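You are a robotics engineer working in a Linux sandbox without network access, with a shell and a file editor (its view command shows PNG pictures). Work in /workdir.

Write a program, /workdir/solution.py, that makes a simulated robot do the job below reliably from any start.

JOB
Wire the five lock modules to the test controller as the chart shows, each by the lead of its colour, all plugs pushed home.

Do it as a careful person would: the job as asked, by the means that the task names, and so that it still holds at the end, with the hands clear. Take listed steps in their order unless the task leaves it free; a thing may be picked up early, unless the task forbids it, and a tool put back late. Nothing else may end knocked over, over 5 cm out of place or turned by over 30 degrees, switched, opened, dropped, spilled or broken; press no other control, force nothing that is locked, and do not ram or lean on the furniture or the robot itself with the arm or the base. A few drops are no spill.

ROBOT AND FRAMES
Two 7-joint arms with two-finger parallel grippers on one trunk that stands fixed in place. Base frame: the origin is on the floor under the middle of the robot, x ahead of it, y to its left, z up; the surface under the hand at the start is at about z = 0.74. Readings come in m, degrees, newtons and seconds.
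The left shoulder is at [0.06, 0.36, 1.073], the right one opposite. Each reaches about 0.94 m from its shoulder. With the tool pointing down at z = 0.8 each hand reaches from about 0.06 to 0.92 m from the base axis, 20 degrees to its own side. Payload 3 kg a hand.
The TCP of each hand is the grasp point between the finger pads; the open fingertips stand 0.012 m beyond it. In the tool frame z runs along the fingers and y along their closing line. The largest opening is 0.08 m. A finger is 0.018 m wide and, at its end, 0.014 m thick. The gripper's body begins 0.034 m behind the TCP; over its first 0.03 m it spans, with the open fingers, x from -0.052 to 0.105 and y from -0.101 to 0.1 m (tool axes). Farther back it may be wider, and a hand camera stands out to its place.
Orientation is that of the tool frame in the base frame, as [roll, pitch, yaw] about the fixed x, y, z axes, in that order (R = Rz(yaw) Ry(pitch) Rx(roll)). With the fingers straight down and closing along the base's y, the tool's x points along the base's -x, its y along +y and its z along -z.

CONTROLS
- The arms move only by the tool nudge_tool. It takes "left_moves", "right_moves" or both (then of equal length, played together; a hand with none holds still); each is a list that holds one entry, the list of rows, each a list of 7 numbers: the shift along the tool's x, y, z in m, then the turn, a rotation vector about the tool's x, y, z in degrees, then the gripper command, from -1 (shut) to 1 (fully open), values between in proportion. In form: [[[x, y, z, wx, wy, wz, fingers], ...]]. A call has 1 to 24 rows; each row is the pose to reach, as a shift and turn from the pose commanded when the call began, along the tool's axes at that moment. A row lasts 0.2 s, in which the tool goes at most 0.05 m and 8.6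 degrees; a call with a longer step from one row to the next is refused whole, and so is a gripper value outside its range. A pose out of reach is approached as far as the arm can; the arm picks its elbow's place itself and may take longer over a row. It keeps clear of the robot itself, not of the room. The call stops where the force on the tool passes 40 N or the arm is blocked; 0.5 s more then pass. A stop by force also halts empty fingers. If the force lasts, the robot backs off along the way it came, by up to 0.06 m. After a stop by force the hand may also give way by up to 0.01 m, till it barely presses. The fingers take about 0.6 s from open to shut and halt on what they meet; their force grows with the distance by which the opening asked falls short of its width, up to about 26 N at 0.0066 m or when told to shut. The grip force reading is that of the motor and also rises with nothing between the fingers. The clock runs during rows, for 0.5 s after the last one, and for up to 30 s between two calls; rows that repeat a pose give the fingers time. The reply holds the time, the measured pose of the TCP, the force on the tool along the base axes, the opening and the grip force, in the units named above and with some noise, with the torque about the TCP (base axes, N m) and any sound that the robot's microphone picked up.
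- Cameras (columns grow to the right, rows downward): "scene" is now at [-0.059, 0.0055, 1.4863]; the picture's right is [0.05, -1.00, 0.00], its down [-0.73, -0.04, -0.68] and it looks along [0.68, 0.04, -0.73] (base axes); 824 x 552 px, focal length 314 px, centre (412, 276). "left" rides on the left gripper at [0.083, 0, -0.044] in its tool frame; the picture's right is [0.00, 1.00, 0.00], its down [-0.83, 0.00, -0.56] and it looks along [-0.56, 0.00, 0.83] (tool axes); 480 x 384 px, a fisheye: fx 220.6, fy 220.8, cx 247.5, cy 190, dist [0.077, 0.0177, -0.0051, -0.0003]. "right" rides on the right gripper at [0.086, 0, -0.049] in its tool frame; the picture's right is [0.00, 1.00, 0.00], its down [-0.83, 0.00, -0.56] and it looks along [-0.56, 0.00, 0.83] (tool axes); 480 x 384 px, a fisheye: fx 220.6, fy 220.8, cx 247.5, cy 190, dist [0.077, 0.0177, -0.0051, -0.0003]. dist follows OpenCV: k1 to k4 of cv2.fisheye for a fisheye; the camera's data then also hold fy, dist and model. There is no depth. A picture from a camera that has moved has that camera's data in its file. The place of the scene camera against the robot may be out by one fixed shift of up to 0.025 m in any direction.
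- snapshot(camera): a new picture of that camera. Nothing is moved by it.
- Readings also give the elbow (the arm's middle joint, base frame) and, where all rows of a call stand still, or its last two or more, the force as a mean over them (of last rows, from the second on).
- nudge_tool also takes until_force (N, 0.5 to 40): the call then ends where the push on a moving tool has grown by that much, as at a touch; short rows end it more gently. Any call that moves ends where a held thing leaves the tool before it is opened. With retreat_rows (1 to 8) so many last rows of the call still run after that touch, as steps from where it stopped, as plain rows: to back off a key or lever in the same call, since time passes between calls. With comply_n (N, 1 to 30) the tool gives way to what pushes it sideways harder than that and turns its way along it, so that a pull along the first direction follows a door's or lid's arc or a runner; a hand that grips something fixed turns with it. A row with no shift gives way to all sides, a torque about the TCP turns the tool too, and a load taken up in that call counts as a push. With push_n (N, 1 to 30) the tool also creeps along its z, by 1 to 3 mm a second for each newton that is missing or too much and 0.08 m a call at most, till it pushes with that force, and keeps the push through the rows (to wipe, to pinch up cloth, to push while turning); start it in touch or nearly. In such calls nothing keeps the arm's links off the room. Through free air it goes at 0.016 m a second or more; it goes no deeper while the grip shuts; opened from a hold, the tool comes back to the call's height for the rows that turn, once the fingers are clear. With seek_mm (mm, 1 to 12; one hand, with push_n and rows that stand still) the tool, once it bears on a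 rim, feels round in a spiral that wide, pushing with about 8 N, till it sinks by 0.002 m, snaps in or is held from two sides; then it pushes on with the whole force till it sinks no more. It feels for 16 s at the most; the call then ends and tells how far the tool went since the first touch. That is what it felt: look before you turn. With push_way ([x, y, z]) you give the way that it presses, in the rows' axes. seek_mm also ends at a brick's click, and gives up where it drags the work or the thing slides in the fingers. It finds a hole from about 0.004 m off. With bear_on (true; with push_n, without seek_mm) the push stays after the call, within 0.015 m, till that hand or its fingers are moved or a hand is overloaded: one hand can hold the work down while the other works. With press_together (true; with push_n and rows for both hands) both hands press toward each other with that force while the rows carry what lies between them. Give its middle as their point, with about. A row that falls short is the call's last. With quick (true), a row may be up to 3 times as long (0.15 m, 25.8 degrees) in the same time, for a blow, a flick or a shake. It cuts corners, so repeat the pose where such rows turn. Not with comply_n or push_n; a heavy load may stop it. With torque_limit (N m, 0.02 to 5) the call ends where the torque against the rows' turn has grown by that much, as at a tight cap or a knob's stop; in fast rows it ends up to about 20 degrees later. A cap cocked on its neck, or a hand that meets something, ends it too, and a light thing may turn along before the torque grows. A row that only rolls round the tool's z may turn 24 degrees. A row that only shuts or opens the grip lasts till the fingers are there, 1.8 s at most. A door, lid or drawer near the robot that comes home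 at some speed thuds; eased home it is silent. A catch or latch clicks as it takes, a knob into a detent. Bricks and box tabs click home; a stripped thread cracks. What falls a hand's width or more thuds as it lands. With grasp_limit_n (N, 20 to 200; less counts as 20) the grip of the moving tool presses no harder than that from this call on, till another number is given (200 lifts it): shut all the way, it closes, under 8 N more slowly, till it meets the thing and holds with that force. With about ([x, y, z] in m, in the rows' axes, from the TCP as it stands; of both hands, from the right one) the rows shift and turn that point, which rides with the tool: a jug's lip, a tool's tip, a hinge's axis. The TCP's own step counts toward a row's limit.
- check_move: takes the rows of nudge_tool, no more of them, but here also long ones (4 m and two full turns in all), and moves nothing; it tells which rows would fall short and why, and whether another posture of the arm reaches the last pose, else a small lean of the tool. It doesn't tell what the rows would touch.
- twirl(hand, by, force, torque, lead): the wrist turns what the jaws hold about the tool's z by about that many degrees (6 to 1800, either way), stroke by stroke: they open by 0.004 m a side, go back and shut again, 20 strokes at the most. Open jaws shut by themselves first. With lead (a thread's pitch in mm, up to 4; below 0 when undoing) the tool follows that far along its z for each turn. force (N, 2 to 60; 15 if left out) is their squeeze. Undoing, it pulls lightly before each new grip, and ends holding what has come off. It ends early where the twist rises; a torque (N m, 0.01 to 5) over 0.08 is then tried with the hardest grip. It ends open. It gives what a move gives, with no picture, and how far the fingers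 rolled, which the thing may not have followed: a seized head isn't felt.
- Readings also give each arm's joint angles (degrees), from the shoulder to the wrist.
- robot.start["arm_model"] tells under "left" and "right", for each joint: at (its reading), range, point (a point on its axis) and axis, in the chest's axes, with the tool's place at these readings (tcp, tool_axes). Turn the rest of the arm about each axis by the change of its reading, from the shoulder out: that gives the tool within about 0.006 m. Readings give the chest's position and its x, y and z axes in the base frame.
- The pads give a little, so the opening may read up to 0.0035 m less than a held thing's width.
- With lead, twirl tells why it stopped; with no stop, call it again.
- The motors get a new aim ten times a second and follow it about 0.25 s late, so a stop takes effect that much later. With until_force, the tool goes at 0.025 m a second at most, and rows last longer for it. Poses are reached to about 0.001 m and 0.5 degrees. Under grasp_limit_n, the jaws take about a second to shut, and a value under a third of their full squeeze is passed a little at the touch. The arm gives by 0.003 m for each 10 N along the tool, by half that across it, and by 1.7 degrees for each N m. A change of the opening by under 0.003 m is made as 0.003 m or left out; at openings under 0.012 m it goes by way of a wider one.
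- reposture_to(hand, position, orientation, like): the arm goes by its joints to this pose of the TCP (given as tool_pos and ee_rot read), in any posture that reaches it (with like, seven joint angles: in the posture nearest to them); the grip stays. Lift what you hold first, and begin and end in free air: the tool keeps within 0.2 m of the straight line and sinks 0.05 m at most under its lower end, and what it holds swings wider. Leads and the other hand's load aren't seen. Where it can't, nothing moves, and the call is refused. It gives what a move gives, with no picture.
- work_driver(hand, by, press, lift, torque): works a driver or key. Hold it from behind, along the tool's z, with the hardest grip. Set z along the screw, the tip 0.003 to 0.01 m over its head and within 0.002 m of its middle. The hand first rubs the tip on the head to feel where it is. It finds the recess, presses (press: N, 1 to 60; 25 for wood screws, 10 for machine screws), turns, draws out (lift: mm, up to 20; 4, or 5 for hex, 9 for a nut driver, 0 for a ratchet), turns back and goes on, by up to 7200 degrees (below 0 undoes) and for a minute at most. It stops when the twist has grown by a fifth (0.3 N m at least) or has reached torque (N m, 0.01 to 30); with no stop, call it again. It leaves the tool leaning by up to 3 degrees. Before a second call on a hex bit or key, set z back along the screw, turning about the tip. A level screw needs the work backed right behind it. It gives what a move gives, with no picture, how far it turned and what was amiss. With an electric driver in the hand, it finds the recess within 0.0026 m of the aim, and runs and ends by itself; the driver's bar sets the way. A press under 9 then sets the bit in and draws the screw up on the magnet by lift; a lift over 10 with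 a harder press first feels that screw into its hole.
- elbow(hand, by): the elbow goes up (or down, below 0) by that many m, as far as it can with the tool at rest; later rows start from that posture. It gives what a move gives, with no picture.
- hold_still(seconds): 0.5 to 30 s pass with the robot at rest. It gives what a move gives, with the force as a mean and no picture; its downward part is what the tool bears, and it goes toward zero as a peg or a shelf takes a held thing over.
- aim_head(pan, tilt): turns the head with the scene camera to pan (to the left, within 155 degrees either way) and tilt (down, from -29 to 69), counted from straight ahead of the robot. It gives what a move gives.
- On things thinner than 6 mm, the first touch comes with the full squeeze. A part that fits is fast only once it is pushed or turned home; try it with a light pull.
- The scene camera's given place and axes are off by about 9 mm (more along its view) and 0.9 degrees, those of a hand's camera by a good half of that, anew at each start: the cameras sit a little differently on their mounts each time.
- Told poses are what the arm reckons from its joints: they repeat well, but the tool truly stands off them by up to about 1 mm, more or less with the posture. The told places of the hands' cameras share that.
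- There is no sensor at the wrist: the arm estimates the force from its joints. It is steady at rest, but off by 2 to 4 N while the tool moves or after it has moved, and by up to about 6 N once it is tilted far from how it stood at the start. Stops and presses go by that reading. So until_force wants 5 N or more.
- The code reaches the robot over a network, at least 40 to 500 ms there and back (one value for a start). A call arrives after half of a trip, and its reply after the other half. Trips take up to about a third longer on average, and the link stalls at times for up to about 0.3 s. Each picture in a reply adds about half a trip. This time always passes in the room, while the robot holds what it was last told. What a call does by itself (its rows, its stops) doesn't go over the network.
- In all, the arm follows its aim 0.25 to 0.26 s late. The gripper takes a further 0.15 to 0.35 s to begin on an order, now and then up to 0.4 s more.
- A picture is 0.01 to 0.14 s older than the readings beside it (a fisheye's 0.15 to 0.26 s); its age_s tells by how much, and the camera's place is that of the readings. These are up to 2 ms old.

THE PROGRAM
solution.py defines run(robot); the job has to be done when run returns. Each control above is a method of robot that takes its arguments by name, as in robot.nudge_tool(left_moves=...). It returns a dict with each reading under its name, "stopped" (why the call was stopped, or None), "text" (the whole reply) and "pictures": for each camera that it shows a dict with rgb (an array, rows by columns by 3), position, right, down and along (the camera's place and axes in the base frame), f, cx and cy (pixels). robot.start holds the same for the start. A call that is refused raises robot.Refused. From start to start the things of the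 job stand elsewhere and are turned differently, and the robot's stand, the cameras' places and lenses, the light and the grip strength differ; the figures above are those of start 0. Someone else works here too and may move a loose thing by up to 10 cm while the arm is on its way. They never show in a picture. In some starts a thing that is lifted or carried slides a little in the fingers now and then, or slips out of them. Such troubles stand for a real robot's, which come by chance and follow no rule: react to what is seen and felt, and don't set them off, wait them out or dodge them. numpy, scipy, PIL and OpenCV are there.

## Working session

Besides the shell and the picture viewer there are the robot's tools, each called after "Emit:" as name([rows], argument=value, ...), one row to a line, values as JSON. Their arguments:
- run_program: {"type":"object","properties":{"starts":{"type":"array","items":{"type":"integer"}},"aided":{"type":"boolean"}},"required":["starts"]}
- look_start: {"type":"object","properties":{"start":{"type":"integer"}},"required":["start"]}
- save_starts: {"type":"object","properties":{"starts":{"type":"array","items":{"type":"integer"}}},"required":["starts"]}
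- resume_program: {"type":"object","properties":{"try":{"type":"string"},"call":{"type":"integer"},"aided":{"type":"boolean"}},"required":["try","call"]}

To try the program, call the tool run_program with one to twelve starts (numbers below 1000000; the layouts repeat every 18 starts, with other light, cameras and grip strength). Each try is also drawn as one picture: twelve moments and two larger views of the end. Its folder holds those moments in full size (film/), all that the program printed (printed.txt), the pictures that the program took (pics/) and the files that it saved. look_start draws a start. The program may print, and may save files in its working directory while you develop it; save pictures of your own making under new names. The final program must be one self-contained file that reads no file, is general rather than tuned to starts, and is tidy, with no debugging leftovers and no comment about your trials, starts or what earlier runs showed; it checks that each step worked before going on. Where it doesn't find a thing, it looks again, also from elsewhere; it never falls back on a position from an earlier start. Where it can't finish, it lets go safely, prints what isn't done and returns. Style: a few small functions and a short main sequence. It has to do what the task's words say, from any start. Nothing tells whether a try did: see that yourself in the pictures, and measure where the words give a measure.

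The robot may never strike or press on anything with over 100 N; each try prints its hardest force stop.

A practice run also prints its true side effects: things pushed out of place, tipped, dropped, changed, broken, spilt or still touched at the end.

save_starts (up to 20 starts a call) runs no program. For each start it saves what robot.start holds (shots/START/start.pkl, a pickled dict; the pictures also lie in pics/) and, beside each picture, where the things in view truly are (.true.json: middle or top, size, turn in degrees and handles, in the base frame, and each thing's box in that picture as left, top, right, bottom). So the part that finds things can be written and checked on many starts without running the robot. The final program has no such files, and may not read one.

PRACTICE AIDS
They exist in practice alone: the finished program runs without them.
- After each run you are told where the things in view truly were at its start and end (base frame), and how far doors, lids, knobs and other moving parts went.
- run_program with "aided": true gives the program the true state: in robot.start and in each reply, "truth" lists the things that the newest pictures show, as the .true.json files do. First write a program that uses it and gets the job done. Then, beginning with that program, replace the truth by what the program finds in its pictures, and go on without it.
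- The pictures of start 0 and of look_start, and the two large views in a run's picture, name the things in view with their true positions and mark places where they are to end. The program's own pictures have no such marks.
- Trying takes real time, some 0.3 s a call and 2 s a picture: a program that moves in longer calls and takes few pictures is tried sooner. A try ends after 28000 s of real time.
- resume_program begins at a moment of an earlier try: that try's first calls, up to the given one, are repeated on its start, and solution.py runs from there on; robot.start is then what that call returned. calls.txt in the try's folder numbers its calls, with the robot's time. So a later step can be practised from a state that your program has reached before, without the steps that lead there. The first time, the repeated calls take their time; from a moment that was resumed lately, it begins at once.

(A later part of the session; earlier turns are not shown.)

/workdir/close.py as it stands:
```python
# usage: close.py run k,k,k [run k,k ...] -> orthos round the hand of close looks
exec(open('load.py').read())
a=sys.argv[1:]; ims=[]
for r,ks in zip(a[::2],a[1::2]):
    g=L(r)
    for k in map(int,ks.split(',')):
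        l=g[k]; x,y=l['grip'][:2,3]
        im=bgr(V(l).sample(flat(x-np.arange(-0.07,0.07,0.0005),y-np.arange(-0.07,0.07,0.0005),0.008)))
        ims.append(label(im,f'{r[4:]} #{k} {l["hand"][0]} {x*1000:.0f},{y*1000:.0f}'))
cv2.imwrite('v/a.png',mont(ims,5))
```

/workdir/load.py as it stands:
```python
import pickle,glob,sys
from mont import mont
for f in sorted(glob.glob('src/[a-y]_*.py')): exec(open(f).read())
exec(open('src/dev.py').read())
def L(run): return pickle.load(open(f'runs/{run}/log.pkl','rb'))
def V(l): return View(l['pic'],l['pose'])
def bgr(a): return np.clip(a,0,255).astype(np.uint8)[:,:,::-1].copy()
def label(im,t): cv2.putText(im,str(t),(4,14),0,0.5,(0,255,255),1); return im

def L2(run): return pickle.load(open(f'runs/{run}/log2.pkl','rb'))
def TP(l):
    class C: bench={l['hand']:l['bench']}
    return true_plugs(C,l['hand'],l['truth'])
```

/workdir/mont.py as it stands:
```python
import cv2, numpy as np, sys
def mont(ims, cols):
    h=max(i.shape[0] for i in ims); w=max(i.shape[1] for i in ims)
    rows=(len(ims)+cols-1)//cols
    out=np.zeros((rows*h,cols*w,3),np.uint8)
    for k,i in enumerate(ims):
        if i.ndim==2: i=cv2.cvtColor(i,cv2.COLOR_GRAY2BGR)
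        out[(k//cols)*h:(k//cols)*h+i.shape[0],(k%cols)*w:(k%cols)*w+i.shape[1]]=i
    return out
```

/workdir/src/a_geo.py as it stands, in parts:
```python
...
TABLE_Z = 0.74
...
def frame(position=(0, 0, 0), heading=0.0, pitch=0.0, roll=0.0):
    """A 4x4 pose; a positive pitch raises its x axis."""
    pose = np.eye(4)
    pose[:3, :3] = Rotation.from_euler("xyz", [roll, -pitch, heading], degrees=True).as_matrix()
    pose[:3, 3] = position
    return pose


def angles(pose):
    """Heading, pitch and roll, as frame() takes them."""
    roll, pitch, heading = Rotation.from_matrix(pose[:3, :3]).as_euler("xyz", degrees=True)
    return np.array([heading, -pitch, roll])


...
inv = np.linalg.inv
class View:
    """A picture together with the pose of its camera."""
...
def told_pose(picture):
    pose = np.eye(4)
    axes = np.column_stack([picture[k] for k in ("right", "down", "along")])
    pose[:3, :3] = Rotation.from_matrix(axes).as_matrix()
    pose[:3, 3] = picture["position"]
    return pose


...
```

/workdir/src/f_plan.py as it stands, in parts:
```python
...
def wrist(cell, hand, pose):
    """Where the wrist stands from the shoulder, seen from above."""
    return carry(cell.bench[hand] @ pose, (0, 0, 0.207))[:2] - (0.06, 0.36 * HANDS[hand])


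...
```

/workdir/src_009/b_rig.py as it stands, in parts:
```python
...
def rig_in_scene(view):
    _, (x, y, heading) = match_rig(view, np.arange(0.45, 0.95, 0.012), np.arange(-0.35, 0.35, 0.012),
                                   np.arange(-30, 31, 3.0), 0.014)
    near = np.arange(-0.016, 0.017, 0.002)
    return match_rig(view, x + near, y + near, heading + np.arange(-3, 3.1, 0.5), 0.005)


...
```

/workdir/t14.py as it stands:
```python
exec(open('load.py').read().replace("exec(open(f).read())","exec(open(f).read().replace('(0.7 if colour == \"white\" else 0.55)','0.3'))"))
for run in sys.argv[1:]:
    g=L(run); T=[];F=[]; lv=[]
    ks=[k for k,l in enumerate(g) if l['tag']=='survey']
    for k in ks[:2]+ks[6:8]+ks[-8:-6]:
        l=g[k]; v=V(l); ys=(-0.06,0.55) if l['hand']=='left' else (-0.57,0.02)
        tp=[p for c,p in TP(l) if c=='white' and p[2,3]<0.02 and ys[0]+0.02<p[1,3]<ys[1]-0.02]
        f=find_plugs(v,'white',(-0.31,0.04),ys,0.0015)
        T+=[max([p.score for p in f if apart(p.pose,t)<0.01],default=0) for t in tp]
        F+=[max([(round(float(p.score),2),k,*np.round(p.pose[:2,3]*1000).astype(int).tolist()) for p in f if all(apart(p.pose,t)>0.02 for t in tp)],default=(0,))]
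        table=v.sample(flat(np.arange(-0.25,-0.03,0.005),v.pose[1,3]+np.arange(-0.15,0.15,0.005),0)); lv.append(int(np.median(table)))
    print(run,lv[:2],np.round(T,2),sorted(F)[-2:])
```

View /workdir/v/a.png

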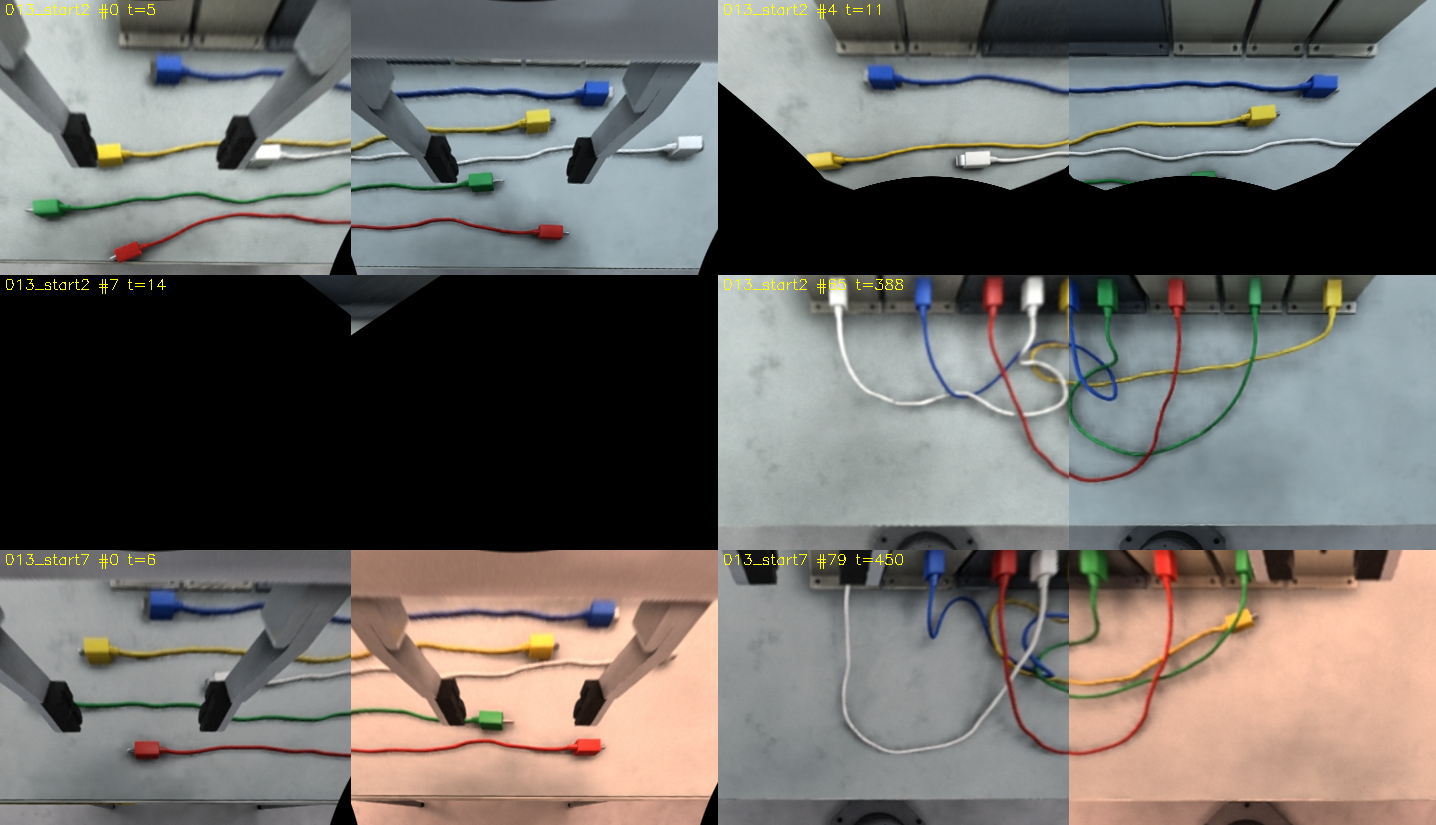

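```bash
cd /workdir && python3 brief.py 013_start2 013_start4 013_start14 013_start6 013_start3 | cut -c1-170
```

```text
013_start2
 21 #10 J3 1.22 l(0,0)t12 w15 OK
 50 #14 J2 1.21 r(0,0)t12 w15 OK
 79 #18 J5 1.00 l(0,0)t12 w15 OK
109 #22 J4 1.16 r(90,0)t12 c1.4 w27 !75 row 2 : the held thing left the tool; the commanded pose 
125 #25 J1 1.16 l(0,0)t12 w15 OK
155 #29 KEYPAD 1.11 l(-90,0)t12 w0
171 #32 FINGER 1.24 l(0,0)t12 w15 OK
198 #36 J4 1.14 r(90,0)t12 c2.2 w27 lay -132,-291,7 h-90
218 #39 J4 1.16 r(0,0)t12 w15 OK
244 #43 POWER 1.19 r(90,0)t22 w27 lay -131,-289,8 h-60
264 #46 POWER 1.21 r(0,0)t12 w15 OK
291 #50 DOOR 0.97 r(0,0)t12 w11 held(3.6 0.3 0.6 h-165 p-0) OK
315 #54 MOTOR 1.06 r(0,0)t12 w15 OK
341 #58 KEYPAD 1.06 r(-90,0)t-0 c3.2 w27 lay -132,242,10 h89
362 #61 KEYPAD 1.26 l(0,0)t12 w15 OK
388 #65 DONE 10 []
013_start4
 unwind left
 35 #10 J3 1.05 l(-90,0)t-0 down[0,0,2] w27 lay -131,226,8 h88
 60 #13 J3 1.25 l(0,0)t12 w15 OK
 95 #17 J2 1.26 r(0,0)t12 w15 OK
131 #21 J5 1.05 l(0,0)t12 w15 FAIL plain 3.3 lay -131,377,8 h89
177 #25 KEYPAD 1.12 l(-90,0)t12 w27 lay -131,93,8 h89
201 #28 KEYPAD 1.17 l(0,0)t12 w15 FAIL plain 4.9 lay -239,84,7 h89
245 #32 KEYPAD 1.12 l(180,0)t-0 w16 lay -240,55,8 h89
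276 #35 FINGER 1.10 l(0,0)t12 w14 !149 row 5 : the held thing left the tool; the commanded pose
298 #38 FINGER 1.15 l(0,0.012)t12 w14 OK
331 #42 KEYPAD 1.18 r(0,0.012)t12 w15 FAIL plain 9.0 ok-feel
372 #46 J4 1.02 r(90,0)t12 c5.4 w27 lay -239,-121,10 h-90
400 #49 J4 1.06(-3.1 -0.7 3.5 h-0 p-15) l(0,0)t12 w15 held(-4.4 0.9 -0.4 h0 p-7) OK
436 #53 POWER 1.08 r(90,0)t22 w27 lay -132,-292,8 h-51
461 #56 POWER 1.03 r(0,0)t12 SHORT(right,[1,-0,35],[0,-0,-0],[164,-14,-153,149,-55,21,118])
473 #59 MISS J5 0.93(0.8 3.1 -5.3 h-2 p-23) l(0,0.012)t12 w15 held(-0.1 0.4 -4.8 h-0 p-17) FAIL plain 11.1 lay -168,146,8 h89
517 #63 FAIL again FINGER 0.1
538 #65 POWER 1.03 r(0,0.012)t12 SHORT(right,[0,-1,27],[0,-0,-0],[163,-16,-154,148,-57,21,119])
550 #68 MISS POWER 1.06 r(0,-0.012)t12 SHORT(right,[0,-1,37],[0,-0,-0.],[163,-14,-151,150,-54,21,119])
563 #71 FAIL again FINGER 0.8
584 #73 POWER 1.04 r(0,-0.024)t12 w15 OK
617 #77 DOOR 0.99 l(0,-0.012)t12 w14 CANNOT left hand would fall short: row 3, 4, 5, 6 (row 3: joint 1, 2 at its end (1 is at the shoulder); short  lay -239,-136,8 h-89
646 #80 J5 0.89 l(0,-0.012)t12 SHORT(left,[2.,6,45],[-30,-3,-0],[163,-10,-139,154,-48,20,118])
660 #83 FINGER NOTSEEN r(180,0)t-0 c1.3
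675 #86 FAIL again FINGER 0.4
695 #88 J5 0.88 l(0,-0.024)t12 SHORT(left,[2,10,47.],[-30,-3,0],[163,-10,-138,154,-46,21,118])
708 #91 DOOR 1.03 l(0,0)t12 w15 CANNOT left hand would fall short: row 3, 4, 5, 6 (row 3: joint 1, 2 at its end (1 is at the shoulder); short  lay -239,-138,7 h-89 DONE 6
013_start14
 unwind left
 25 #10 J3 1.28 l(0,0)t12 w15 OK
 54 #14 J2 1.33 r(180,0)t-0 w15 lay -132,-390,9 h-89
 78 #17 J2 1.26 r(0,0)t12 w15 held(-3.2 1.4 5.2 h1 p10) FAIL plain -0.4 touch lay -131,-392,10 h-90
116 #21 J4 1.10 r(90,0)t-0 c1.4 down[0,1,2] w27 lay -215,-292,8 h-89
139 #24 J4 1.18 l(0,0)t12 w15 OK
170 #28 J2 1.27 r(0,0.012)t12 w11
188 #31 J2 1.12 r(90,0)t22 c1.3 w36 !122 row 1 : the held thing left the tool; the commanded pose lay -141,-366,35 h-74
208 #34 J2 1.36 r(0,-0.012)t12 w11
226 #37 J5 1.07 r(0,0)t12 w15 OK
257 #41 J1 1.08 l(0,0)t12 w15 OK
285 #45 KEYPAD 1.17 l(-90,0)t-0 down[0,-1,3] w27 lay -155,182,7 h90
304 #48 KEYPAD 1.03 l(0,0)t12 w17
322 #51 KEYPAD 0.97 l(0,0.012)t12 w17
341 #54 KEYPAD 1.00 l(0,-0.012)t12 w17
359 #57 KEYPAD 0.96 l(0,0.024)t12 w17
379 #60 KEYPAD 0.93 l(0,-0.024)t12 w16 held(2.4 0.6 -5.0 h-1 p-0) FAIL plain 3.3 touch lay -168,186,8 h90
417 #64 FINGER 1.22 l(0,0)t12 w15 OK
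444 #68 KEYPAD 1.05(2.2 -4.3 -0.3 h-4 p-2) r(0,0)t12 w16 FAIL plain 5.2 lay -167,198,9 h90
482 #72 KEYPAD 1.19 l(0,0.012)t12 w11
501 #75 MISS J2 1.06 l(90,0)t22 c1.7 w36 lay -239,-117,9 h-73
527 #78 FAIL again FINGER 0.0
544 #80 J2 1.14 l(0,0.024)t12 w11
565 #83 MISS POWER 1.30 r(0,0.012)t12 w15 OK
592 #87 FAIL again FINGER -1.2
609 #89 MOTOR 1.07 r(0,0)t12 w15 OK
636 #93 DOOR 1.02 r(0,0)t12 w15 OK DONE 8 ['J2', 'KEYPAD']
013_start6
 21 #10 J3 1.32 l(0,0)t12 w15 OK
 52 #14 J2 1.31 r(0,0)t12 w15 OK
 84 #18 J5 1.08 l(0,0)t12 w15 OK
114 #22 J4 1.05 r(90,0)t-0 w27 lay -131,-374,10 h-90
135 #25 J4 1.08(0.7 0.5 -2.4 h1 p-8) r(0,0)t12 w15 FAIL plain 4.0 lay -132,-377,8 h-90
173 #29 J4 0.93 r(0,0.012)t12 w11
190 #32 J4 0.98 r(90,0)t22 c1.8 w27 SHORT(right,[1,1.,-5],[-0,-0,0],[-31,34,29,133,24,1,-72])
208 #35 J4 1.07 r(0,-0.012)t12 w11
224 #38 J4 1.16 r(-90,0)t22 w36 touch lay -168,-342,11 h-42
252 #41 J4 1.06 r(0,0.024)t12 w11
269 #44 DOOR 1.08 r(0,-0.012)t12 w11 OK
295 #48 KEYPAD 1.12 l(-90,0)t-0 down[0,0,3] w27 lay -192,143,8 h84
317 #51 KEYPAD 1.24 l(0,0)t12 w15 OK
347 #55 FINGER 1.35(-1.7 1.1 -1.5 h150 p-3) l(0,0)t12 down[0,0,2] w11
364 #58 FINGER 1.26(-1.2 1.0 -1.5 h135 p-3) l(90,0)t22 c1.5 w36 lay -168,21,9 h-60
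388 #61 MISS J1 1.13 l(0,-0.024)t12 w14 held(-16.5 0.5 -1.5 h-10 p2) SHORT(left,[-11,-1,-4],[0,-1,0],[28,46,-4,96,-3,27,29]) lay -215,284,8 h89
422 #65 J1 1.17 l(0,0)t12 w15 OK
451 #69 FINGER 1.34 l(0,0.012)t12 w11
468 #72 FINGER 1.13 l(-90,0)t22 w37 lay -131,152,10 h43
491 #75 FINGER 1.23(0.2 -0.8 -1.5 h82 p4) l(0,-0.012)t12 w11
510 #78 FINGER 1.09(0.4 0.8 -1.4 h87 p3) r(-90,0)t22 c1.7 w36 lay -132,155,9 h41
535 #81 FINGER 1.27(0.1 0.2 -1.5 h70 p4) l(0,0.024)t12 w11
552 #84 MOTOR 1.10 r(0,0)t12 w15 OK
580 #88 POWER 1.23 r(0,0)t12 w15 OK
607 #92 FINGER 1.15(0.2 -0.4 -0.5 h147 p1) l(-90,0)t22 c2.3 w36 lay -168,153,9 h78
629 #95 FINGER 1.21(0.4 -0.1 -0.5 h123 p2) l(0,-0.024)t12 w11 DONE 8 ['FINGER', 'J4']
013_start3
 unwind left
 32 #10 J1 1.16 l(0,0)t12 w15 OK
 63 #14 J4 1.03 r(90,0)t-0 touch down[0,0,3] w27 lay -240,-175,8 h-90
 86 #17 POWER 1.21 r(0,0)t12 w15 OK
116 #21 J4 1.42 l(0,0)t12 w15 OK
151 #25 J2 1.28 r(0,0)t12 w15 OK
184 #29 MOTOR 1.02 r(0,0)t12 w15 OK
216 #33 J5 1.11 l(0,0)t12 w15 OK
247 #37 DOOR 1.01 l(0,0)t12 w15 OK
279 #41 FINGER 1.30 l(-90,0)t-0 touch down[1,0,3] w27 lay -156,134,7 h90
300 #44 J3 1.13 l(-90,0)t-0 c1.5 touch down[0,0,3] w27 lay -179,68,8 h74
321 #47 J3 1.16 l(0,-0.024)t12 c1.4 w17
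341 #50 J3 1.12 l(0,0)t12 c1.4 w15 OK
372 #54 KEYPAD 1.25 l(-90,0)t12 w27 lay -132,183,9 h90
394 #57 KEYPAD 1.25 l(0,0)t12 w11
412 #60 SHORT(right,[0,-175,26],[-8,-6,0],[163,-85,-92,106,-83,86,72])(left,[22,-119,-12],[0.,-1,0],[91,7,-123,141,-0, unwind left unwind right KEYPAD 1.10 r(-90,0)t22 c1
453 #63 FINGER 1.34 l(0,0)t12 w15 OK
483 #67 KEYPAD 1.28 r(0,0.012)t12 w11
504 #70 MISS KEYPAD 1.06 r(-90,0)t22 c2.6 w36 lay -203,196,10 h44
531 #73 FAIL again FINGER -2.1
549 #75 KEYPAD 1.25 r(0,-0.012)t12 w11
569 #78 MISS KEYPAD 1.05 r(-90,0)t22 c3.3 w36 lay -239,203,10 h44
594 #81 FAIL again FINGER -1.1
611 #83 KEYPAD 1.21 r(0,0.024)t12 w11
632 #86 MISS KEYPAD 1.03 r(-90,0)t22 c4.1 w36 lay -240,212,10 h44
659 #89 FAIL again FINGER -1.3
676 #91 KEYPAD 1.22 r(0,-0.024)t12 w11 DONE 9 ['KEYPAD']
```

```bash
cd /workdir && for i in 0.0003 0.0008 0.0012; do python3 t9.py W_C=0 IN=$i; done; grep -h "left the tool\|has left\|slip" runs/0*/log.txt | cut -c1-200 | head -20
```

```text
83 fit [ 0.26 -0.04  1.91  4.2   0.5 ] [1.25 0.89 0.84 2.47 0.13] [1.38 1.   0.99 2.22 0.17] 0.19365491354465497 0.020815424172275037
prior [ 0.36 -0.04  0.22  0.  ] [1.26 0.89 1.61 3.23] [1.41 1.01 1.89 2.6 ] 61
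83 fit [ 0.19 -0.05  2.92  7.2   0.5 ] [1.28 0.89 0.97 3.43 0.12] [1.38 1.01 1.09 2.3  0.17] 0.19037307596206682 0.02088545891175787
prior [ 0.36 -0.04  0.22  0.  ] [1.26 0.89 1.61 3.23] [1.41 1.01 1.89 2.6 ] 90
83 fit [ 0.04 -0.05  3.78  9.2   0.49] [1.29 0.89 0.98 3.5  0.12] [1.41 1.01 1.1  2.6  0.17] 0.19529895758628862 0.02086918612560594
prior [ 0.36 -0.04  0.22  0.  ] [1.26 0.89 1.61 3.23] [1.41 1.01 1.89 2.6 ] 92
[215.2]    call 128 nudge_tool stopped in row 1 (right hand): the held thing left the tool; the commanded pose is now the measured one  []
[437.6]    call 207 nudge_tool stopped in row 3 (left hand): the held thing left the tool; the commanded pose is now the measured one  []
[459.7]    call 219 nudge_tool stopped in row 4 (left hand): the held thing left the tool; the commanded pose is now the measured one thud []
[200.4]    call 122 nudge_tool stopped in row 1 (right hand): the held thing left the tool; the commanded pose is now the measured one  []
[ 88.6]    call 54 nudge_tool stopped in row 1 (right hand): the held thing left the tool; the commanded pose is now the measured one  []
[119.4]    call 75 nudge_tool stopped in row 2 (right hand): the held thing left the tool; the commanded pose is now the measured one  []
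[290.9]    call 149 nudge_tool stopped in row 5 (left hand): the held thing left the tool; the commanded pose is now the measured one  []
```

```bash
cd /workdir && for i in -0.0003 -0.0006; do python3 t9.py W_C=0 IN=$i; done; ls shots | tr '\n' ' '; ls shots/0 shots/0/pics; python3 - <<'E'
import json,glob
d=json.load(open(glob.glob('/workdir/shots/0/pics/*scene*.true.json')[0]))
L=d if isinstance(d,list) else d.get('things',d)
for t in L[:6]: print(str(t)[:300])
print([t['name'] for t in L])
E
```

```text
83 fit [ 0.31 -0.04  0.56  1.1   0.51] [1.25 0.89 0.85 1.98 0.13] [1.37 1.   0.99 2.   0.17] 0.211739133834839 0.01986983310745423
prior [ 0.36 -0.04  0.22  0.  ] [1.26 0.89 1.61 3.23] [1.41 1.01 1.89 2.6 ] 24
83 fit [ 0.33 -0.04  0.11 -0.3   0.51] [1.25 0.89 0.84 2.14 0.13] [1.36 1.   0.93 2.1  0.17] 0.2162774362564088 0.02012514780802899
prior [ 0.36 -0.04  0.22  0.  ] [1.26 0.89 1.61 3.23] [1.41 1.01 1.89 2.6 ] 15
0 1 10 11 12 13 14 15 16 17 2 3 4 5 6 7 8 9 shots/0:
pics
start.pkl

shots/0/pics:
000_left.json
000_left.png
000_left.true.json
000_right.json
000_right.png
000_right.true.json
000_scene.json
000_scene.png
000_scene.true.json
{'name': 'white lead', 'centre': [0.595, -0.122, 0.742], 'corners': [[0.61, 0.116, 0.746], [0.61, 0.116, 0.746], [0.578, -0.36, 0.746], [0.578, -0.36, 0.746]], 'top_z': 0.746, 'box': [383, 278, 542, 290]}
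{'name': 'white plug', 'centre': [0.611, 0.138, 0.746], 'size': [0.016, 0.012, 0.047], 'yaw': -4.0, 'tilt': 90, 'foot_top_z': [0.74, 0.752], 'box': [368, 274, 384, 281]}
{'name': 'white plug', 'centre': [0.576, -0.382, 0.746], 'size': [0.016, 0.012, 0.047], 'yaw': 176.0, 'tilt': 90, 'foot_top_z': [0.74, 0.752], 'box': [542, 287, 559, 293]}
{'name': 'red lead', 'centre': [0.502, -0.064, 0.742], 'corners': [[0.502, -0.303, 0.746], [0.498, 0.175, 0.746], [0.498, 0.175, 0.746], [0.502, -0.303, 0.746]], 'top_z': 0.746, 'box': [359, 306, 528, 311]}
{'name': 'red plug', 'centre': [0.498, 0.197, 0.746], 'size': [0.016, 0.012, 0.048], 'yaw': 1.0, 'tilt': 90, 'foot_top_z': [0.74, 0.752], 'box': [342, 304, 359, 310]}
{'name': 'red plug', 'centre': [0.502, -0.324, 0.746], 'size': [0.016, 0.012, 0.048], 'yaw': -179.0, 'tilt': 90, 'foot_top_z': [0.74, 0.752], 'box': [528, 306, 545, 313]}
['white lead', 'white plug', 'white plug', 'red lead', 'red plug', 'red plug', 'blue lead', 'blue plug', 'blue plug', 'green lead', 'green plug', 'green plug', 'yellow lead', 'yellow plug', 'yellow plug', 'wiring chart']
```

```bash
cd /workdir && cat > t17.py <<'E'
exec(open('load.py').read())
import json
out={}
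for s in range(18):
    st=pickle.load(open(f'shots/{s}/start.pkl','rb')); pic=st['pictures']['scene']
    sc,(x,y,h)=rig_in_scene(View(pic,told_pose(pic)))
    T=json.load(open(f'shots/{s}/pics/000_scene.true.json')); T=T if isinstance(T,list) else T['things']
    # correct the scene estimate to the known grid of face positions
    x=min((0.594,0.644,0.694,0.744),key=lambda v:abs(v-x))
    b=frame((x,y,TABLE_Z),0); P={}
    for t in T:
        if t['name'].endswith('plug'):
            p=inv(b)@frame(t['centre'],t['yaw']+90); P.setdefault(t['name'].split()[0],[]).append(p)
    out[s]=(b,P)
    order=sorted(P,key=lambda c:-np.mean([p[0,3] for p in P[c]]))
    print(s,'%.3f %.2f %.0f'%(x,y,h),' | '.join(c[0]+' '+' '.join('%d,%d,%d'%(p[0,3]*1000,p[1,3]*1000,angles(p)[0]) for p in sorted(P[c],key=lambda p:-p[1,3])) for c in order))
pickle.dump(out,open('lay18.pkl','wb'))
E
python3 t17.py
```

```text
0 0.744 0.01 2 b -56,133,85 -101,-385,-95 | y -97,319,89 -100,-201,-90 | w -133,131,86 -168,-388,-94 | g -160,230,88 -175,-295,-91 | r -246,190,91 -242,-330,-89
1 0.594 0.11 0 b -59,141,89 -55,-379,-89 | y -83,244,88 -105,-276,-91 | w -142,114,91 -137,-406,-89 | g -154,215,86 -165,-310,-90 | r -219,121,92 -188,-399,-86
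2 0.694 -0.03 0 b -47,201,89 -55,-318,-90 | y -148,269,96 -91,-248,-84 | w -145,89,92 -120,-431,-87 | g -211,341,95 -166,-183,-85 | r -260,246,112 -227,-265,-91
3 0.594 0.09 -0 b -45,178,87 -74,-341,-93 | y -86,205,80 -157,-302,-80 | w -121,137,87 -148,-381,-91 | r -130,245,89 -218,-262,-99 | g -160,153,87 -191,-370,-89
4 0.594 0.04 0 b -38,178,89 -40,-342,-90 | y -72,221,88 -90,-299,-91 | w -145,154,91 -127,-365,-88 | g -172,374,89 -180,-151,-90 | r -208,150,92 -185,-370,-87
5 0.694 -0.00 -0 b -36,189,89 -37,-331,-90 | w -120,101,95 -72,-416,-85 | y -74,215,82 -175,-295,-100 | g -187,231,85 -229,-285,-89 | r -216,132,99 -206,-381,-90
6 0.744 -0.02 -0 b -67,157,88 -86,-362,-91 | y -115,228,98 -117,-292,-90 | w -123,140,82 -159,-379,-94 | g -182,361,92 -164,-164,-88 | r -231,297,91 -218,-224,-88
7 0.694 0.02 0 b -42,196,89 -44,-324,-90 | y -96,271,91 -86,-249,-87 | w -133,121,94 -92,-397,-84 | g -154,334,87 -179,-190,-93 | r -213,214,89 -211,-307,-89
8 0.744 0.05 2 b -59,162,87 -93,-356,-99 | w -136,92,101 -38,-418,-80 | y -112,336,91 -133,-181,-103 | g -226,245,97 -165,-274,-83 | r -187,128,112 -228,-375,-93
9 0.594 -0.07 1 b -47,201,89 -51,-319,-90 | w -130,97,99 -70,-417,-81 | g -129,318,88 -140,-206,-83 | y -163,230,121 -112,-264,-73 | r -206,92,99 -125,-422,-81
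10 0.644 0.07 0 b -67,172,86 -99,-347,-94 | y -98,325,84 -156,-190,-104 | w -143,151,89 -151,-367,-93 | g -151,254,84 -186,-270,-94 | r -211,204,87 -243,-315,-93
11 0.744 0.09 0 b -59,213,89 -63,-307,-90 | w -89,100,78 -111,-418,-89 | g -88,319,86 -169,-188,-91 | y -126,232,105 -154,-274,-95 | r -234,257,89 -231,-263,-89
12 0.744 -0.04 -0 b -51,233,91 -41,-286,-89 | y -91,301,91 -83,-219,-89 | w -117,195,91 -106,-324,-89 | g -131,304,87 -164,-220,-93 | r -200,247,89 -203,-273,-90
13 0.644 0.15 2 b -85,167,106 -43,-348,-86 | y -71,239,86 -104,-281,-94 | w -120,171,89 -122,-349,-90 | g -169,315,89 -97,-196,-58 | r -190,104,92 -166,-416,-87
14 0.594 -0.02 -0 b -73,177,91 -60,-343,-88 | w -129,133,95 -97,-381,-89 | y -120,294,89 -137,-224,-102 | r -142,111,106 -193,-392,-90 | g -218,303,96 -164,-215,-89
15 0.744 0.00 -1 b -52,166,88 -60,-355,-89 | y -69,274,89 -81,-247,-90 | w -143,96,96 -88,-421,-84 | r -246,109,100 -152,-400,-79 | g -192,234,91 -235,-286,-94
16 0.744 0.06 1 w -88,82,92 -63,-438,-87 | y -121,278,88 -102,-241,-78 | b -167,166,92 -139,-353,-87 | g -205,335,89 -206,-190,-89 | r -261,141,94 -226,-378,-86
17 0.744 -0.02 -0 b -37,212,89 -44,-308,-90 | y -94,318,91 -85,-202,-89 | w -124,139,91 -114,-380,-89 | g -188,234,92 -158,-290,-87 | r -239,243,92 -213,-277,-87
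```

```bash
cd /workdir && cat > t18.py <<'E'
exec(open('load.py').read())
for run in sys.argv[1:]:
    print(run)
    g=L(run); out=[]
    for k,l in enumerate(g):
        class C: bench={l['hand']:l['bench']}
        r=np.linalg.norm(wrist(C,l['hand'],l['grip'])); j=l['joints']
        if (r<0.47 and l['tag']!='survey') or (abs(j[2])>70 and l['tag']!='survey') or k in (10,11): out.append('%d%s%s r%.2f z%.2f %s'%(k,l['hand'][0],l['tag'][:3],r,l['grip'][2,3],str([round(a) for a in j]).replace(' ','')))
    print(' | '.join(out[:16]))
E
python3 t18.py 013_start4 013_start1 013_start14 013_start9; python3 - <<'E'
import pickle
st=pickle.load(open('/workdir/shots/0/start.pkl','rb'))
m=st['arm_model']['left']
print(m if not isinstance(m,dict) else {k:(v if k!='joints' else [(j['at'],j['range']) for j in v]) for k,v in m.items()})
E
```

```text
013_start4
0lsig r0.36 z0.08 [10,2,7,162,8,30,10] | 1rsig r0.39 z0.08 [15,6,14,156,11,31,19] | 2lsig r0.40 z0.07 [3,7,0,155,2,33,1] | 3rsig r0.41 z0.07 [8,8,7,153,6,33,10] | 4lcal r0.36 z0.11 [34,9,-18,147,-103,5,119] | 5rcal r0.40 z0.11 [69,15,-44,145,-80,2,107] | 7rcal r0.40 z0.07 [-10,22,19,136,-114,11,119] | 8lcal r0.39 z0.08 [-16,22,22,137,-119,10,119] | 10lsur r0.51 z0.21 [1,2,15,133,5,59,14] | 11rsur r0.52 z0.21 [-45,9,67,131,-3,59,24] | 12lloo r0.46 z0.10 [0,12,10,146,-9,19,17] | 15lloo r0.42 z0.10 [1,6,11,153,-13,22,116] | 19rloo r0.41 z0.10 [-46,9,47,153,-27,23,115] | 23lloo r0.36 z0.10 [12,0,-21,162,-13,18,93] | 30lloo r0.46 z0.10 [105,35,-68,141,50,40,98] | 31lplu r0.47 z0.05 [49,29,-22,138,42,6,-11]
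013_start1
0lsig r0.37 z0.08 [2,4,3,160,2,31,3] | 1rsig r0.45 z0.07 [22,13,13,146,10,34,26] | 2lsig r0.43 z0.07 [-4,10,-3,150,-2,35,-5] | 3rsig r0.46 z0.08 [15,13,8,145,7,36,16] | 4lcal r0.35 z0.11 [74,21,-65,158,-39,-19,56] | 5rcal r0.46 z0.12 [63,19,-31,138,-63,7,96] | 6lcal r0.45 z0.07 [68,31,-42,141,-31,-9,67] | 7rcal r0.42 z0.07 [71,37,-56,140,-65,-20,95] | 8lcal r0.38 z0.08 [51,31,-50,151,-44,-27,56] | 10lsur r0.50 z0.21 [-17,0,28,136,3,59,9] | 11rsur r0.54 z0.21 [18,7,8,127,6,60,22] | 12lloo r0.43 z0.10 [-27,11,25,149,-15,17,11] | 19rloo r0.40 z0.10 [20,4,-11,156,-9,21,103] | 23lloo r0.38 z0.10 [-25,3,30,159,-15,20,105] | 30rloo r0.42 z0.10 [66,10,-49,152,10,23,110] | 34rloo r0.36 z0.10 [33,-2,-23,164,-15,19,110]
013_start14
0lsig r0.38 z0.08 [16,5,11,159,11,30,16] | 1rsig r0.36 z0.08 [11,2,11,162,11,30,12] | 2lsig r0.40 z0.07 [9,7,4,155,5,33,7] | 3rsig r0.39 z0.08 [3,6,3,157,2,32,4] | 4lcal r0.39 z0.11 [52,12,-28,145,-87,6,112] | 5rcal r0.35 z0.12 [21,8,-4,148,-103,8,119] | 7rcal r0.39 z0.07 [-28,24,30,138,-119,11,114] | 8lcal r0.41 z0.07 [-3,22,15,135,-111,10,118] | 10lsur r0.52 z0.21 [-9,5,31,130,4,59,20] | 11rsur r0.50 z0.21 [-70,19,86,133,-16,61,29] | 12lloo r0.42 z0.10 [-7,8,18,151,-16,23,116] | 16rloo r0.44 z0.10 [-87,39,73,144,-58,41,-58] | 19rloo r0.41 z0.10 [-112,-16,113,154,28,23,74] | 20rplu r0.59 z0.04 [-110,-42,151,115,27,21,25] | 23rloo r0.46 z0.10 [-122,-23,127,142,43,26,-33] | 30rloo r0.39 z0.10 [-93,-29,103,154,55,31,36]
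013_start9
0lsig r0.43 z0.08 [28,10,4,150,14,33,21] | 1rsig r0.39 z0.07 [4,5,7,158,4,32,6] | 2lsig r0.44 z0.08 [20,12,-2,148,9,36,11] | 3rsig r0.43 z0.08 [-2,10,0,149,-1,36,-1] | 4lcal r0.45 z0.12 [77,21,-46,142,-48,2,85] | 5rcal r0.37 z0.12 [77,24,-67,154,-51,-19,70] | 7rcal r0.38 z0.07 [48,33,-52,149,-50,-29,58] | 8lcal r0.43 z0.07 [66,32,-46,142,-44,-14,74] | 9rcal r0.45 z0.07 [68,31,-43,142,-31,-10,66] | 10lsur r0.55 z0.21 [14,8,13,125,5,60,24] | 11rsur r0.49 z0.21 [10,0,-2,136,3,59,7] | 12rloo r0.47 z0.10 [3,13,-6,144,4,20,-5] | 19lloo r0.42 z0.10 [14,7,1,152,-11,23,114] | 23rloo r0.35 z0.10 [40,-3,-46,165,-20,19,110] | 27rloo r0.42 z0.10 [11,8,-26,152,-1,19,66] | 28rplu r0.46 z0.04 [16,25,-4,141,-24,3,37]
{'at': [17.82, 1.41, 3.97, 115.33, -0.12, 63.27, 21.85], 'range': [[-164.0, 164.0], [-99.0, 99.0], [-164.0, 164.0], [6.0, 174.0], [-164.0, 164.0], [-33.0, 179.0], [-209.0, 119.0]], 'point': [[0.06, 0.36, 0.0], [0.06, 0.36, 0.0], [0.0674, 0.3576, 0.3159], [0.144, 0.327, 0.3139], [0.4968, 0.1858, 0.2148], [0.4968, 0.1858, 0.2148], [0.5785, 0.1531, 0.1078]], 'axis': [[0.0, 0.0, -1.0], [0.306, 0.952, 0.0], [-0.0234, 0.0075, -0.9997], [0.3711, 0.9286, -0.0017], [-0.829, 0.3322, 0.4499], [0.372, 0.9283, 0.0001], [0.0001, -0.0001, 1.0]], 'slides': [False, False, False, False, False, False, False], 'tcp': [0.5785, 0.1531, 0.0078], 'tool_axes': [[-1.0, -0.0002, 0.0001], [-0.0002, 1.0, 0.0001], [-0.0001, 0.0001, -1.0]]}
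```

```bash
cd /workdir && python3 - <<'E'
import glob,re
for f in sorted(glob.glob('runs/013_*/log.txt')):
    out=[];name=''
    for l in open(f):
        w=l[l.index(']')+1:].split()
        if not w: continue
        if w[0]=='grip': name=w[1]
        if w[0]=='pushed' and w[1]=='light': out.append(name+' '+w[2]+('s' if 'snap' in l else ''))
        elif w[0]=='pushed' and w[1]!='again': out[-1]+='>'+w[2]+('' if 'snap' in l else '!')
    print(f[5:16],' | '.join(out))
E
python3 brief.py 013_start1 013_start9 013_start16 013_start7 | cut -c1-150 | grep -v "w15 OK$"
```

```text
013_start1/ J3 7.0>0.7 | J2 5.5>-0.9 | J5 7.0>-1.0 | J4 6.4>-0.4 | MOTOR 5.7>-0.5 | J1 4.7>-1.3 | POWER 4.9>-0.8 | DOOR 7.1>-0.4 | FINGER 6.3>6.1! | FINGER 4.9>-1.8
013_start14 J3 6.2>0.1 | J2 10.2>-0.4! | J4 5.9>-0.6 | J5 9.6>-0.8 | J1 5.2>-0.9 | KEYPAD 5.8>3.3! | FINGER 6.1>-0.6 | KEYPAD 9.3>5.2! | POWER 7.2>-0.2 | MOTOR 8.3>1.5 | DOOR 11.2>-0.6
013_start16 J3 4.0>-2.3 | J5 5.0>-1.4 | KEYPAD 5.3>-1.5 | J4 4.0>-2.7 | J1 5.0>-0.6 | FINGER 5.3>-0.7 | MOTOR 4.8>-1.8 | DOOR 6.3>-2.6
013_start2/ J3 5.0>-1.3 | J2 5.1>-0.8 | J5 4.6>-1.0 | J1 5.4>0.1 | FINGER 5.7>-0.6 | J4 4.7>-0.8 | POWER 5.2>-0.7 | DOOR 7.3>-0.4 | MOTOR 5.6>-0.3 | KEYPAD 6.0>-0.7
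013_start3/ J1 7.0>-0.3 | POWER 6.1>1.2 | J4 5.9>-0.7 | J2 7.5>1.3 | MOTOR 6.0>0.7 | J5 8.4>-0.1 | DOOR 6.9>-1.4 | J3 6.4>-0.9 | FINGER 5.1>-1.3
013_start4/ J3 4.9>-1.1 | J2 6.0>0.2 | J5 8.6>3.3! | KEYPAD 6.2>4.9! | FINGER 5.7>-0.6 | KEYPAD 8.8>9.0!>0.1 | J4 11.7>2.5 | J5 11.3>11.1! | POWER 6.9>0.3
013_start6/ J3 5.5>-0.4 | J2 6.7>0.5 | J5 8.0>1.8 | J4 6.5>4.0! | DOOR 6.5>-0.1 | KEYPAD 6.8>0.4 | J1 7.6>1.1 | MOTOR 5.2>-0.5 | POWER 6.2>0.4
013_start7/ J3 5.0>-0.8 | J5 6.8>-0.5 | J4 6.0>-0.2 | FINGER 3.7>-5.3! | KEYPAD 5.8>-1.1 | FINGER 4.8>-0.9 | J2 6.0>-0.3 | J1 5.3>-0.3 | DOOR 7.7>0.7 | MOTOR 6.2>0.7
013_start9/ J2 6.3>0.0 | J5 5.0>-0.9 | J4 7.6>1.1 | MOTOR 6.7>1.2 | J3 10.3>10.2! | J3 3.3>2.4! | J3 3.3>1.5! | J3 4.3>2.7! | J3 5.8>-0.9 | FINGER 12.4>12.6!>12.5! | J1 11.1>9.9!>0.3 | KEYPAD 7.1>1.8 | POWER 7.9>1.8 | DOOR 18.4>16.9!>15.0! | DOOR 8.4>-0.1
013_start1
 24 #10 J3 1.15 l(-90,0)t-0 touch down[0,0,3] w27 lay -203,250,7 h87
140 #25 J4 1.04 r(90,0)t12 c1.3 w27 lay -131,-344,7 h-90
220 #36 KEYPAD 1.14 l(-90,0)t12 w27 lay -130,177,10 h89
269 #43 KEYPAD 1.23(0.5 1.0 -0.3 h64 p-3) l(0,0)t12 w11
286 #46 POWER 1.17 r(90,0)t-0 touch down[0,0,3] w27 lay -131,-336,7 h-61
332 #53 DOOR 1.03 r(0,0)t12 w11 held(4.0 -0.3 -0.2 h176 p-0) OK
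358 #57 FINGER 1.16 l(0,0.012)t12 w15 held(-2.6 0.0 -1.5 h179 p10) FAIL plain 6.1 lay -168,102,8 h59
416 #65 KEYPAD 1.08(-0.8 1.5 -0.1 h53 p-2) r(-90,0)t22 c1.7 w36 lay -239,105,10 h90
441 #68 KEYPAD 1.31 r(0,0.012)t12 w11
460 #71 MISS KEYPAD 1.05 r(-90,0)t22 c2.5 w36 lay -239,102,10 h45
486 #74 FAIL again DOOR -0.2
501 #76 FAIL again FINGER -0.8
518 #78 KEYPAD 1.22 r(0,-0.012)t12 w11
536 #81 MISS KEYPAD 0.97 r(-90,0)t22 c3.3 w36 SHORT(right,[1,-1,-4],[0.,0.,-0.],[65,37,1,112,-47,29,107])
556 #84 FAIL again DOOR -0.0
573 #86 FAIL again FINGER -0.5
590 #88
593 #90 DONE 9 ['KEYPAD']
013_start9
 22 #10 J4 1.06 r(90,0)t12 w27 lay -191,-309,8 h-89
173 #29 KEYPAD 1.02 l(-90,0)t12 down[1,0,2] w27 lay -179,169,10 h80
196 #32 FINGER 1.24 l(0,0)t12 w11
215 #35 FINGER 1.08 l(-90,0)t22 c2.1 down[0,-1,2] w36 lay -238,40,10 h86
240 #38 J3 1.24 r(0,0)t12 w15 FAIL plain 10.2 lay -155,231,7 h89
282 #42 J3 0.94 l(0,0.012)t12 w16 held(3.2 -0.8 -4.7 h-7 p-5) FAIL plain 2.4 lay -168,229,8 h68
321 #46 J3 1.06(0.9 -3.6 -3.3 h-43 p-10) l(0,-0.012)t12 w11 held(-1.1 -2.8 -3.4 h-105 p-10) FAIL plain 1.5 lay -179,225,10 h62
359 #50 J3 0.95(0.3 -3.0 -4.3 h-51 p-14) l(0,0.024)t12 w11 held(-0.7 -2.0 -2.5 h-98 p-14) FAIL plain 2.7 lay -155,219,10 h60
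397 #54 J3 1.14(-0.9 -0.6 -0.3 h-137 p-2) l(0,-0.024)t12 w11 OK
427 #58 KEYPAD 1.21 r(0,0)t12 w11
450 #61 FINGER 0.91(1.7 4.4 -0.4 h179 p-0) r(0,0.012)t12 w15 held(-0.3 0.8 -6.5 h-68 p8) FAIL plain 12.6 FAIL feel 12.5 lay -239,39,11 h89
510 #65 FINGER 1.25 l(0,-0.012)t12 w5
529 #68 MISS J1 0.99 l(0,0)t12 w17 FAIL plain 9.9 ok-feel
569 #72 MISS KEYPAD 1.11 r(-90,0)t22 c2.3 w27 touch lay -179,167,15 h90
660 #83 MISS DOOR 1.07 r(0,0.012)t12 w15 held(-3.5 -1.7 -1.4 h1 p7) FAIL plain 16.9 FAIL feel 15.0 lay -155,-115,10 h-61
743 #91 MISS
746 #93 FINGER NOTSEEN r(0,0.024)t12
757 #96 MISS
760 #98 MISS DONE 9 ['FINGER']
013_start16
 24 #10 J3 1.08 l(-90,0)t-0 down[0,0,3] w27 lay -131,303,7 h88
 77 #17 J2 1.06 r(90,0)t12 !54 row 1 : the held thing left the tool; the commanded pose  w0
127 #24 FINGER 1.25 l(-90,0)t12 w27 lay -239,62,7 h90
181 #31 J4 0.83 r(90,0)t-0 down[0,0,3] w27 lay -215,-219,7 h-85
205 #34 J4 1.12 r(0,0)t12 w15 held(1.4 -0.2 -1.5 h0 p-6) OK
268 #42 J2 1.19 r(90,0)t22 c1.8 w0
286 #45 FINGER 1.27 l(180,0)t-0 w15 lay -239,70,8 h89
310 #48 FINGER 1.09 r(0,0)t12 w15 lay -240,77,9 h89
335 #51 FINGER 1.06 r(0,0.012)t12 w15 lay -239,92,7 h89
362 #54 FINGER 1.07(4.9 0.6 0.1 h0 p-1) r(0,-0.012)t12 w15 lay -240,105,7 h90
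389 #57 FINGER 1.15 r(0,0.024)t12 c1.4 w15 lay -239,110,8 h90
417 #60 FINGER 1.30 l(180,0)t-0 c1.8 w15 lay -240,121,8 h89
511 #71 POWER 1.05 r(90,0)t-0 c5.1 touch down[0,0,6]
523 #74 J2 NOTSEEN r(0,0)t12
534 #77 FAIL again FINGER -2.4
580 #83 POWER 0.89 l(90,0)t12 c7.1 down[0,-1,3] w2 SHORT(left,[-0,3,-5],[0,0.,0.],[59,57,-20,68,8,50,56])
600 #86 POWER NOTSEEN l(0,0)t12
612 #89 POWER 0.80 r(90,0)t-0 c7.7 touch down[2,0,10]
624 #92 DONE 8 ['J2', 'POWER']
013_start7
 21 #10 MISS J3 1.12 l(-90,0)t-0 down[0,0,3] w26 lay -131,302,7 h89
 42 #13 MISS J3 1.23 l(0,0)t12 w14 OK
102 #21 MISS J4 1.03 r(90,0)t12 w26 lay -155,-293,7 h-90
154 #28 MISS KEYPAD 1.12(-0.8 1.2 0.6 h127 p2) l(-90,0)t12 w26 lay -132,295,9 h90
174 #31 MISS FINGER 1.16 l(0,-0.012)t12 w16 held(3.4 0.3 -2.5 h-2 p6) FAIL plain -5.3 lay -155,21,8 h16
324 #51 DOOR 1.11 r(0,0.012)t12 w11 held(4.7 -0.1 0.7 h-179 p-0) OK
379 #59
382 #61 MISS POWER NOTSEEN l(0,0)t12
394 #64 FAIL again FINGER 0.4
411 #66
414 #68
417 #70 MISS POWER NOTSEEN l(180,0)t-0
428 #73 FAIL again FINGER -0.0
444 #75
447 #77
450 #79 POWER NOTSEEN l(90,0)t-0 DONE 8 ['FINGER', 'POWER']
```

```bash
cd /workdir && python3 - <<'E'
import glob,re
for f in sorted(glob.glob('runs/0*/log.txt')):
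    name='';h=None
    for l in open(f):
        w=l[l.index(']')+1:].split()
        if not w: continue
        if w[0]=='grip': name=w[1]
        if w[0]=='width': wd=w[1]
        if w[0]=='held':
            m=re.search(r'\((\S+) (\S+) (\S+) h(\S+) p(\S+)\)',l); h=m and float(m[4]); hl=m and m[0]
        if w[0]=='pushed' and w[1]!='light' and w[1]!='again' and name in('FINGER','J2','KEYPAD','J4') and h and abs(h)>30: print(f,l[:7],name,wd,hl,w[1:])
E
python3 close.py 013_start9 61,65,84,88 013_start7 61,70 013_start16 42,71,74,83
```

```text
runs/009_start0/log.txt [211.8] FINGER 0.015 (-0.0 -0.2 1.1 h-180 p-0) ['FINGER', 'short', '-0.9503', 'snap', '0.015']Traceback (most recent call last):
  File "<stdin>", line 5, in <module>
ValueError: substring not found
```

View /workdir/v/a.png

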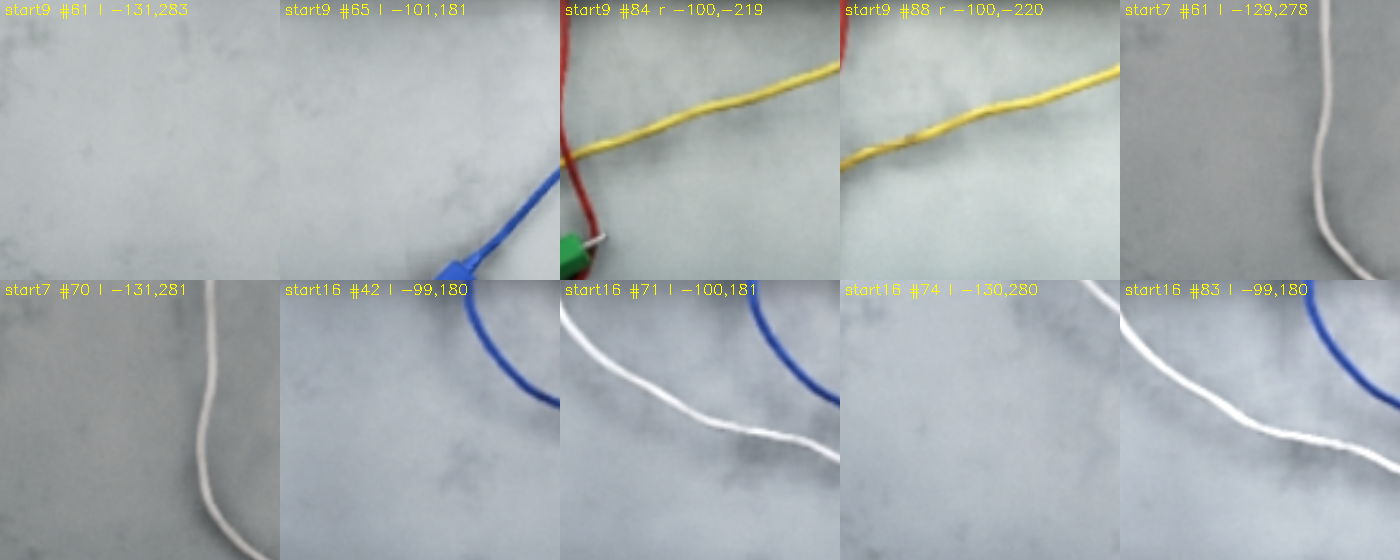

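```bash
cd /workdir && python3 close.py 013_start9 63,67,85,95 013_start7 63,72 013_start16 44,73,76,85; python3 t14.py 2>&1 | tail -12 | cut -c1-200
```

```text
(no output)
```

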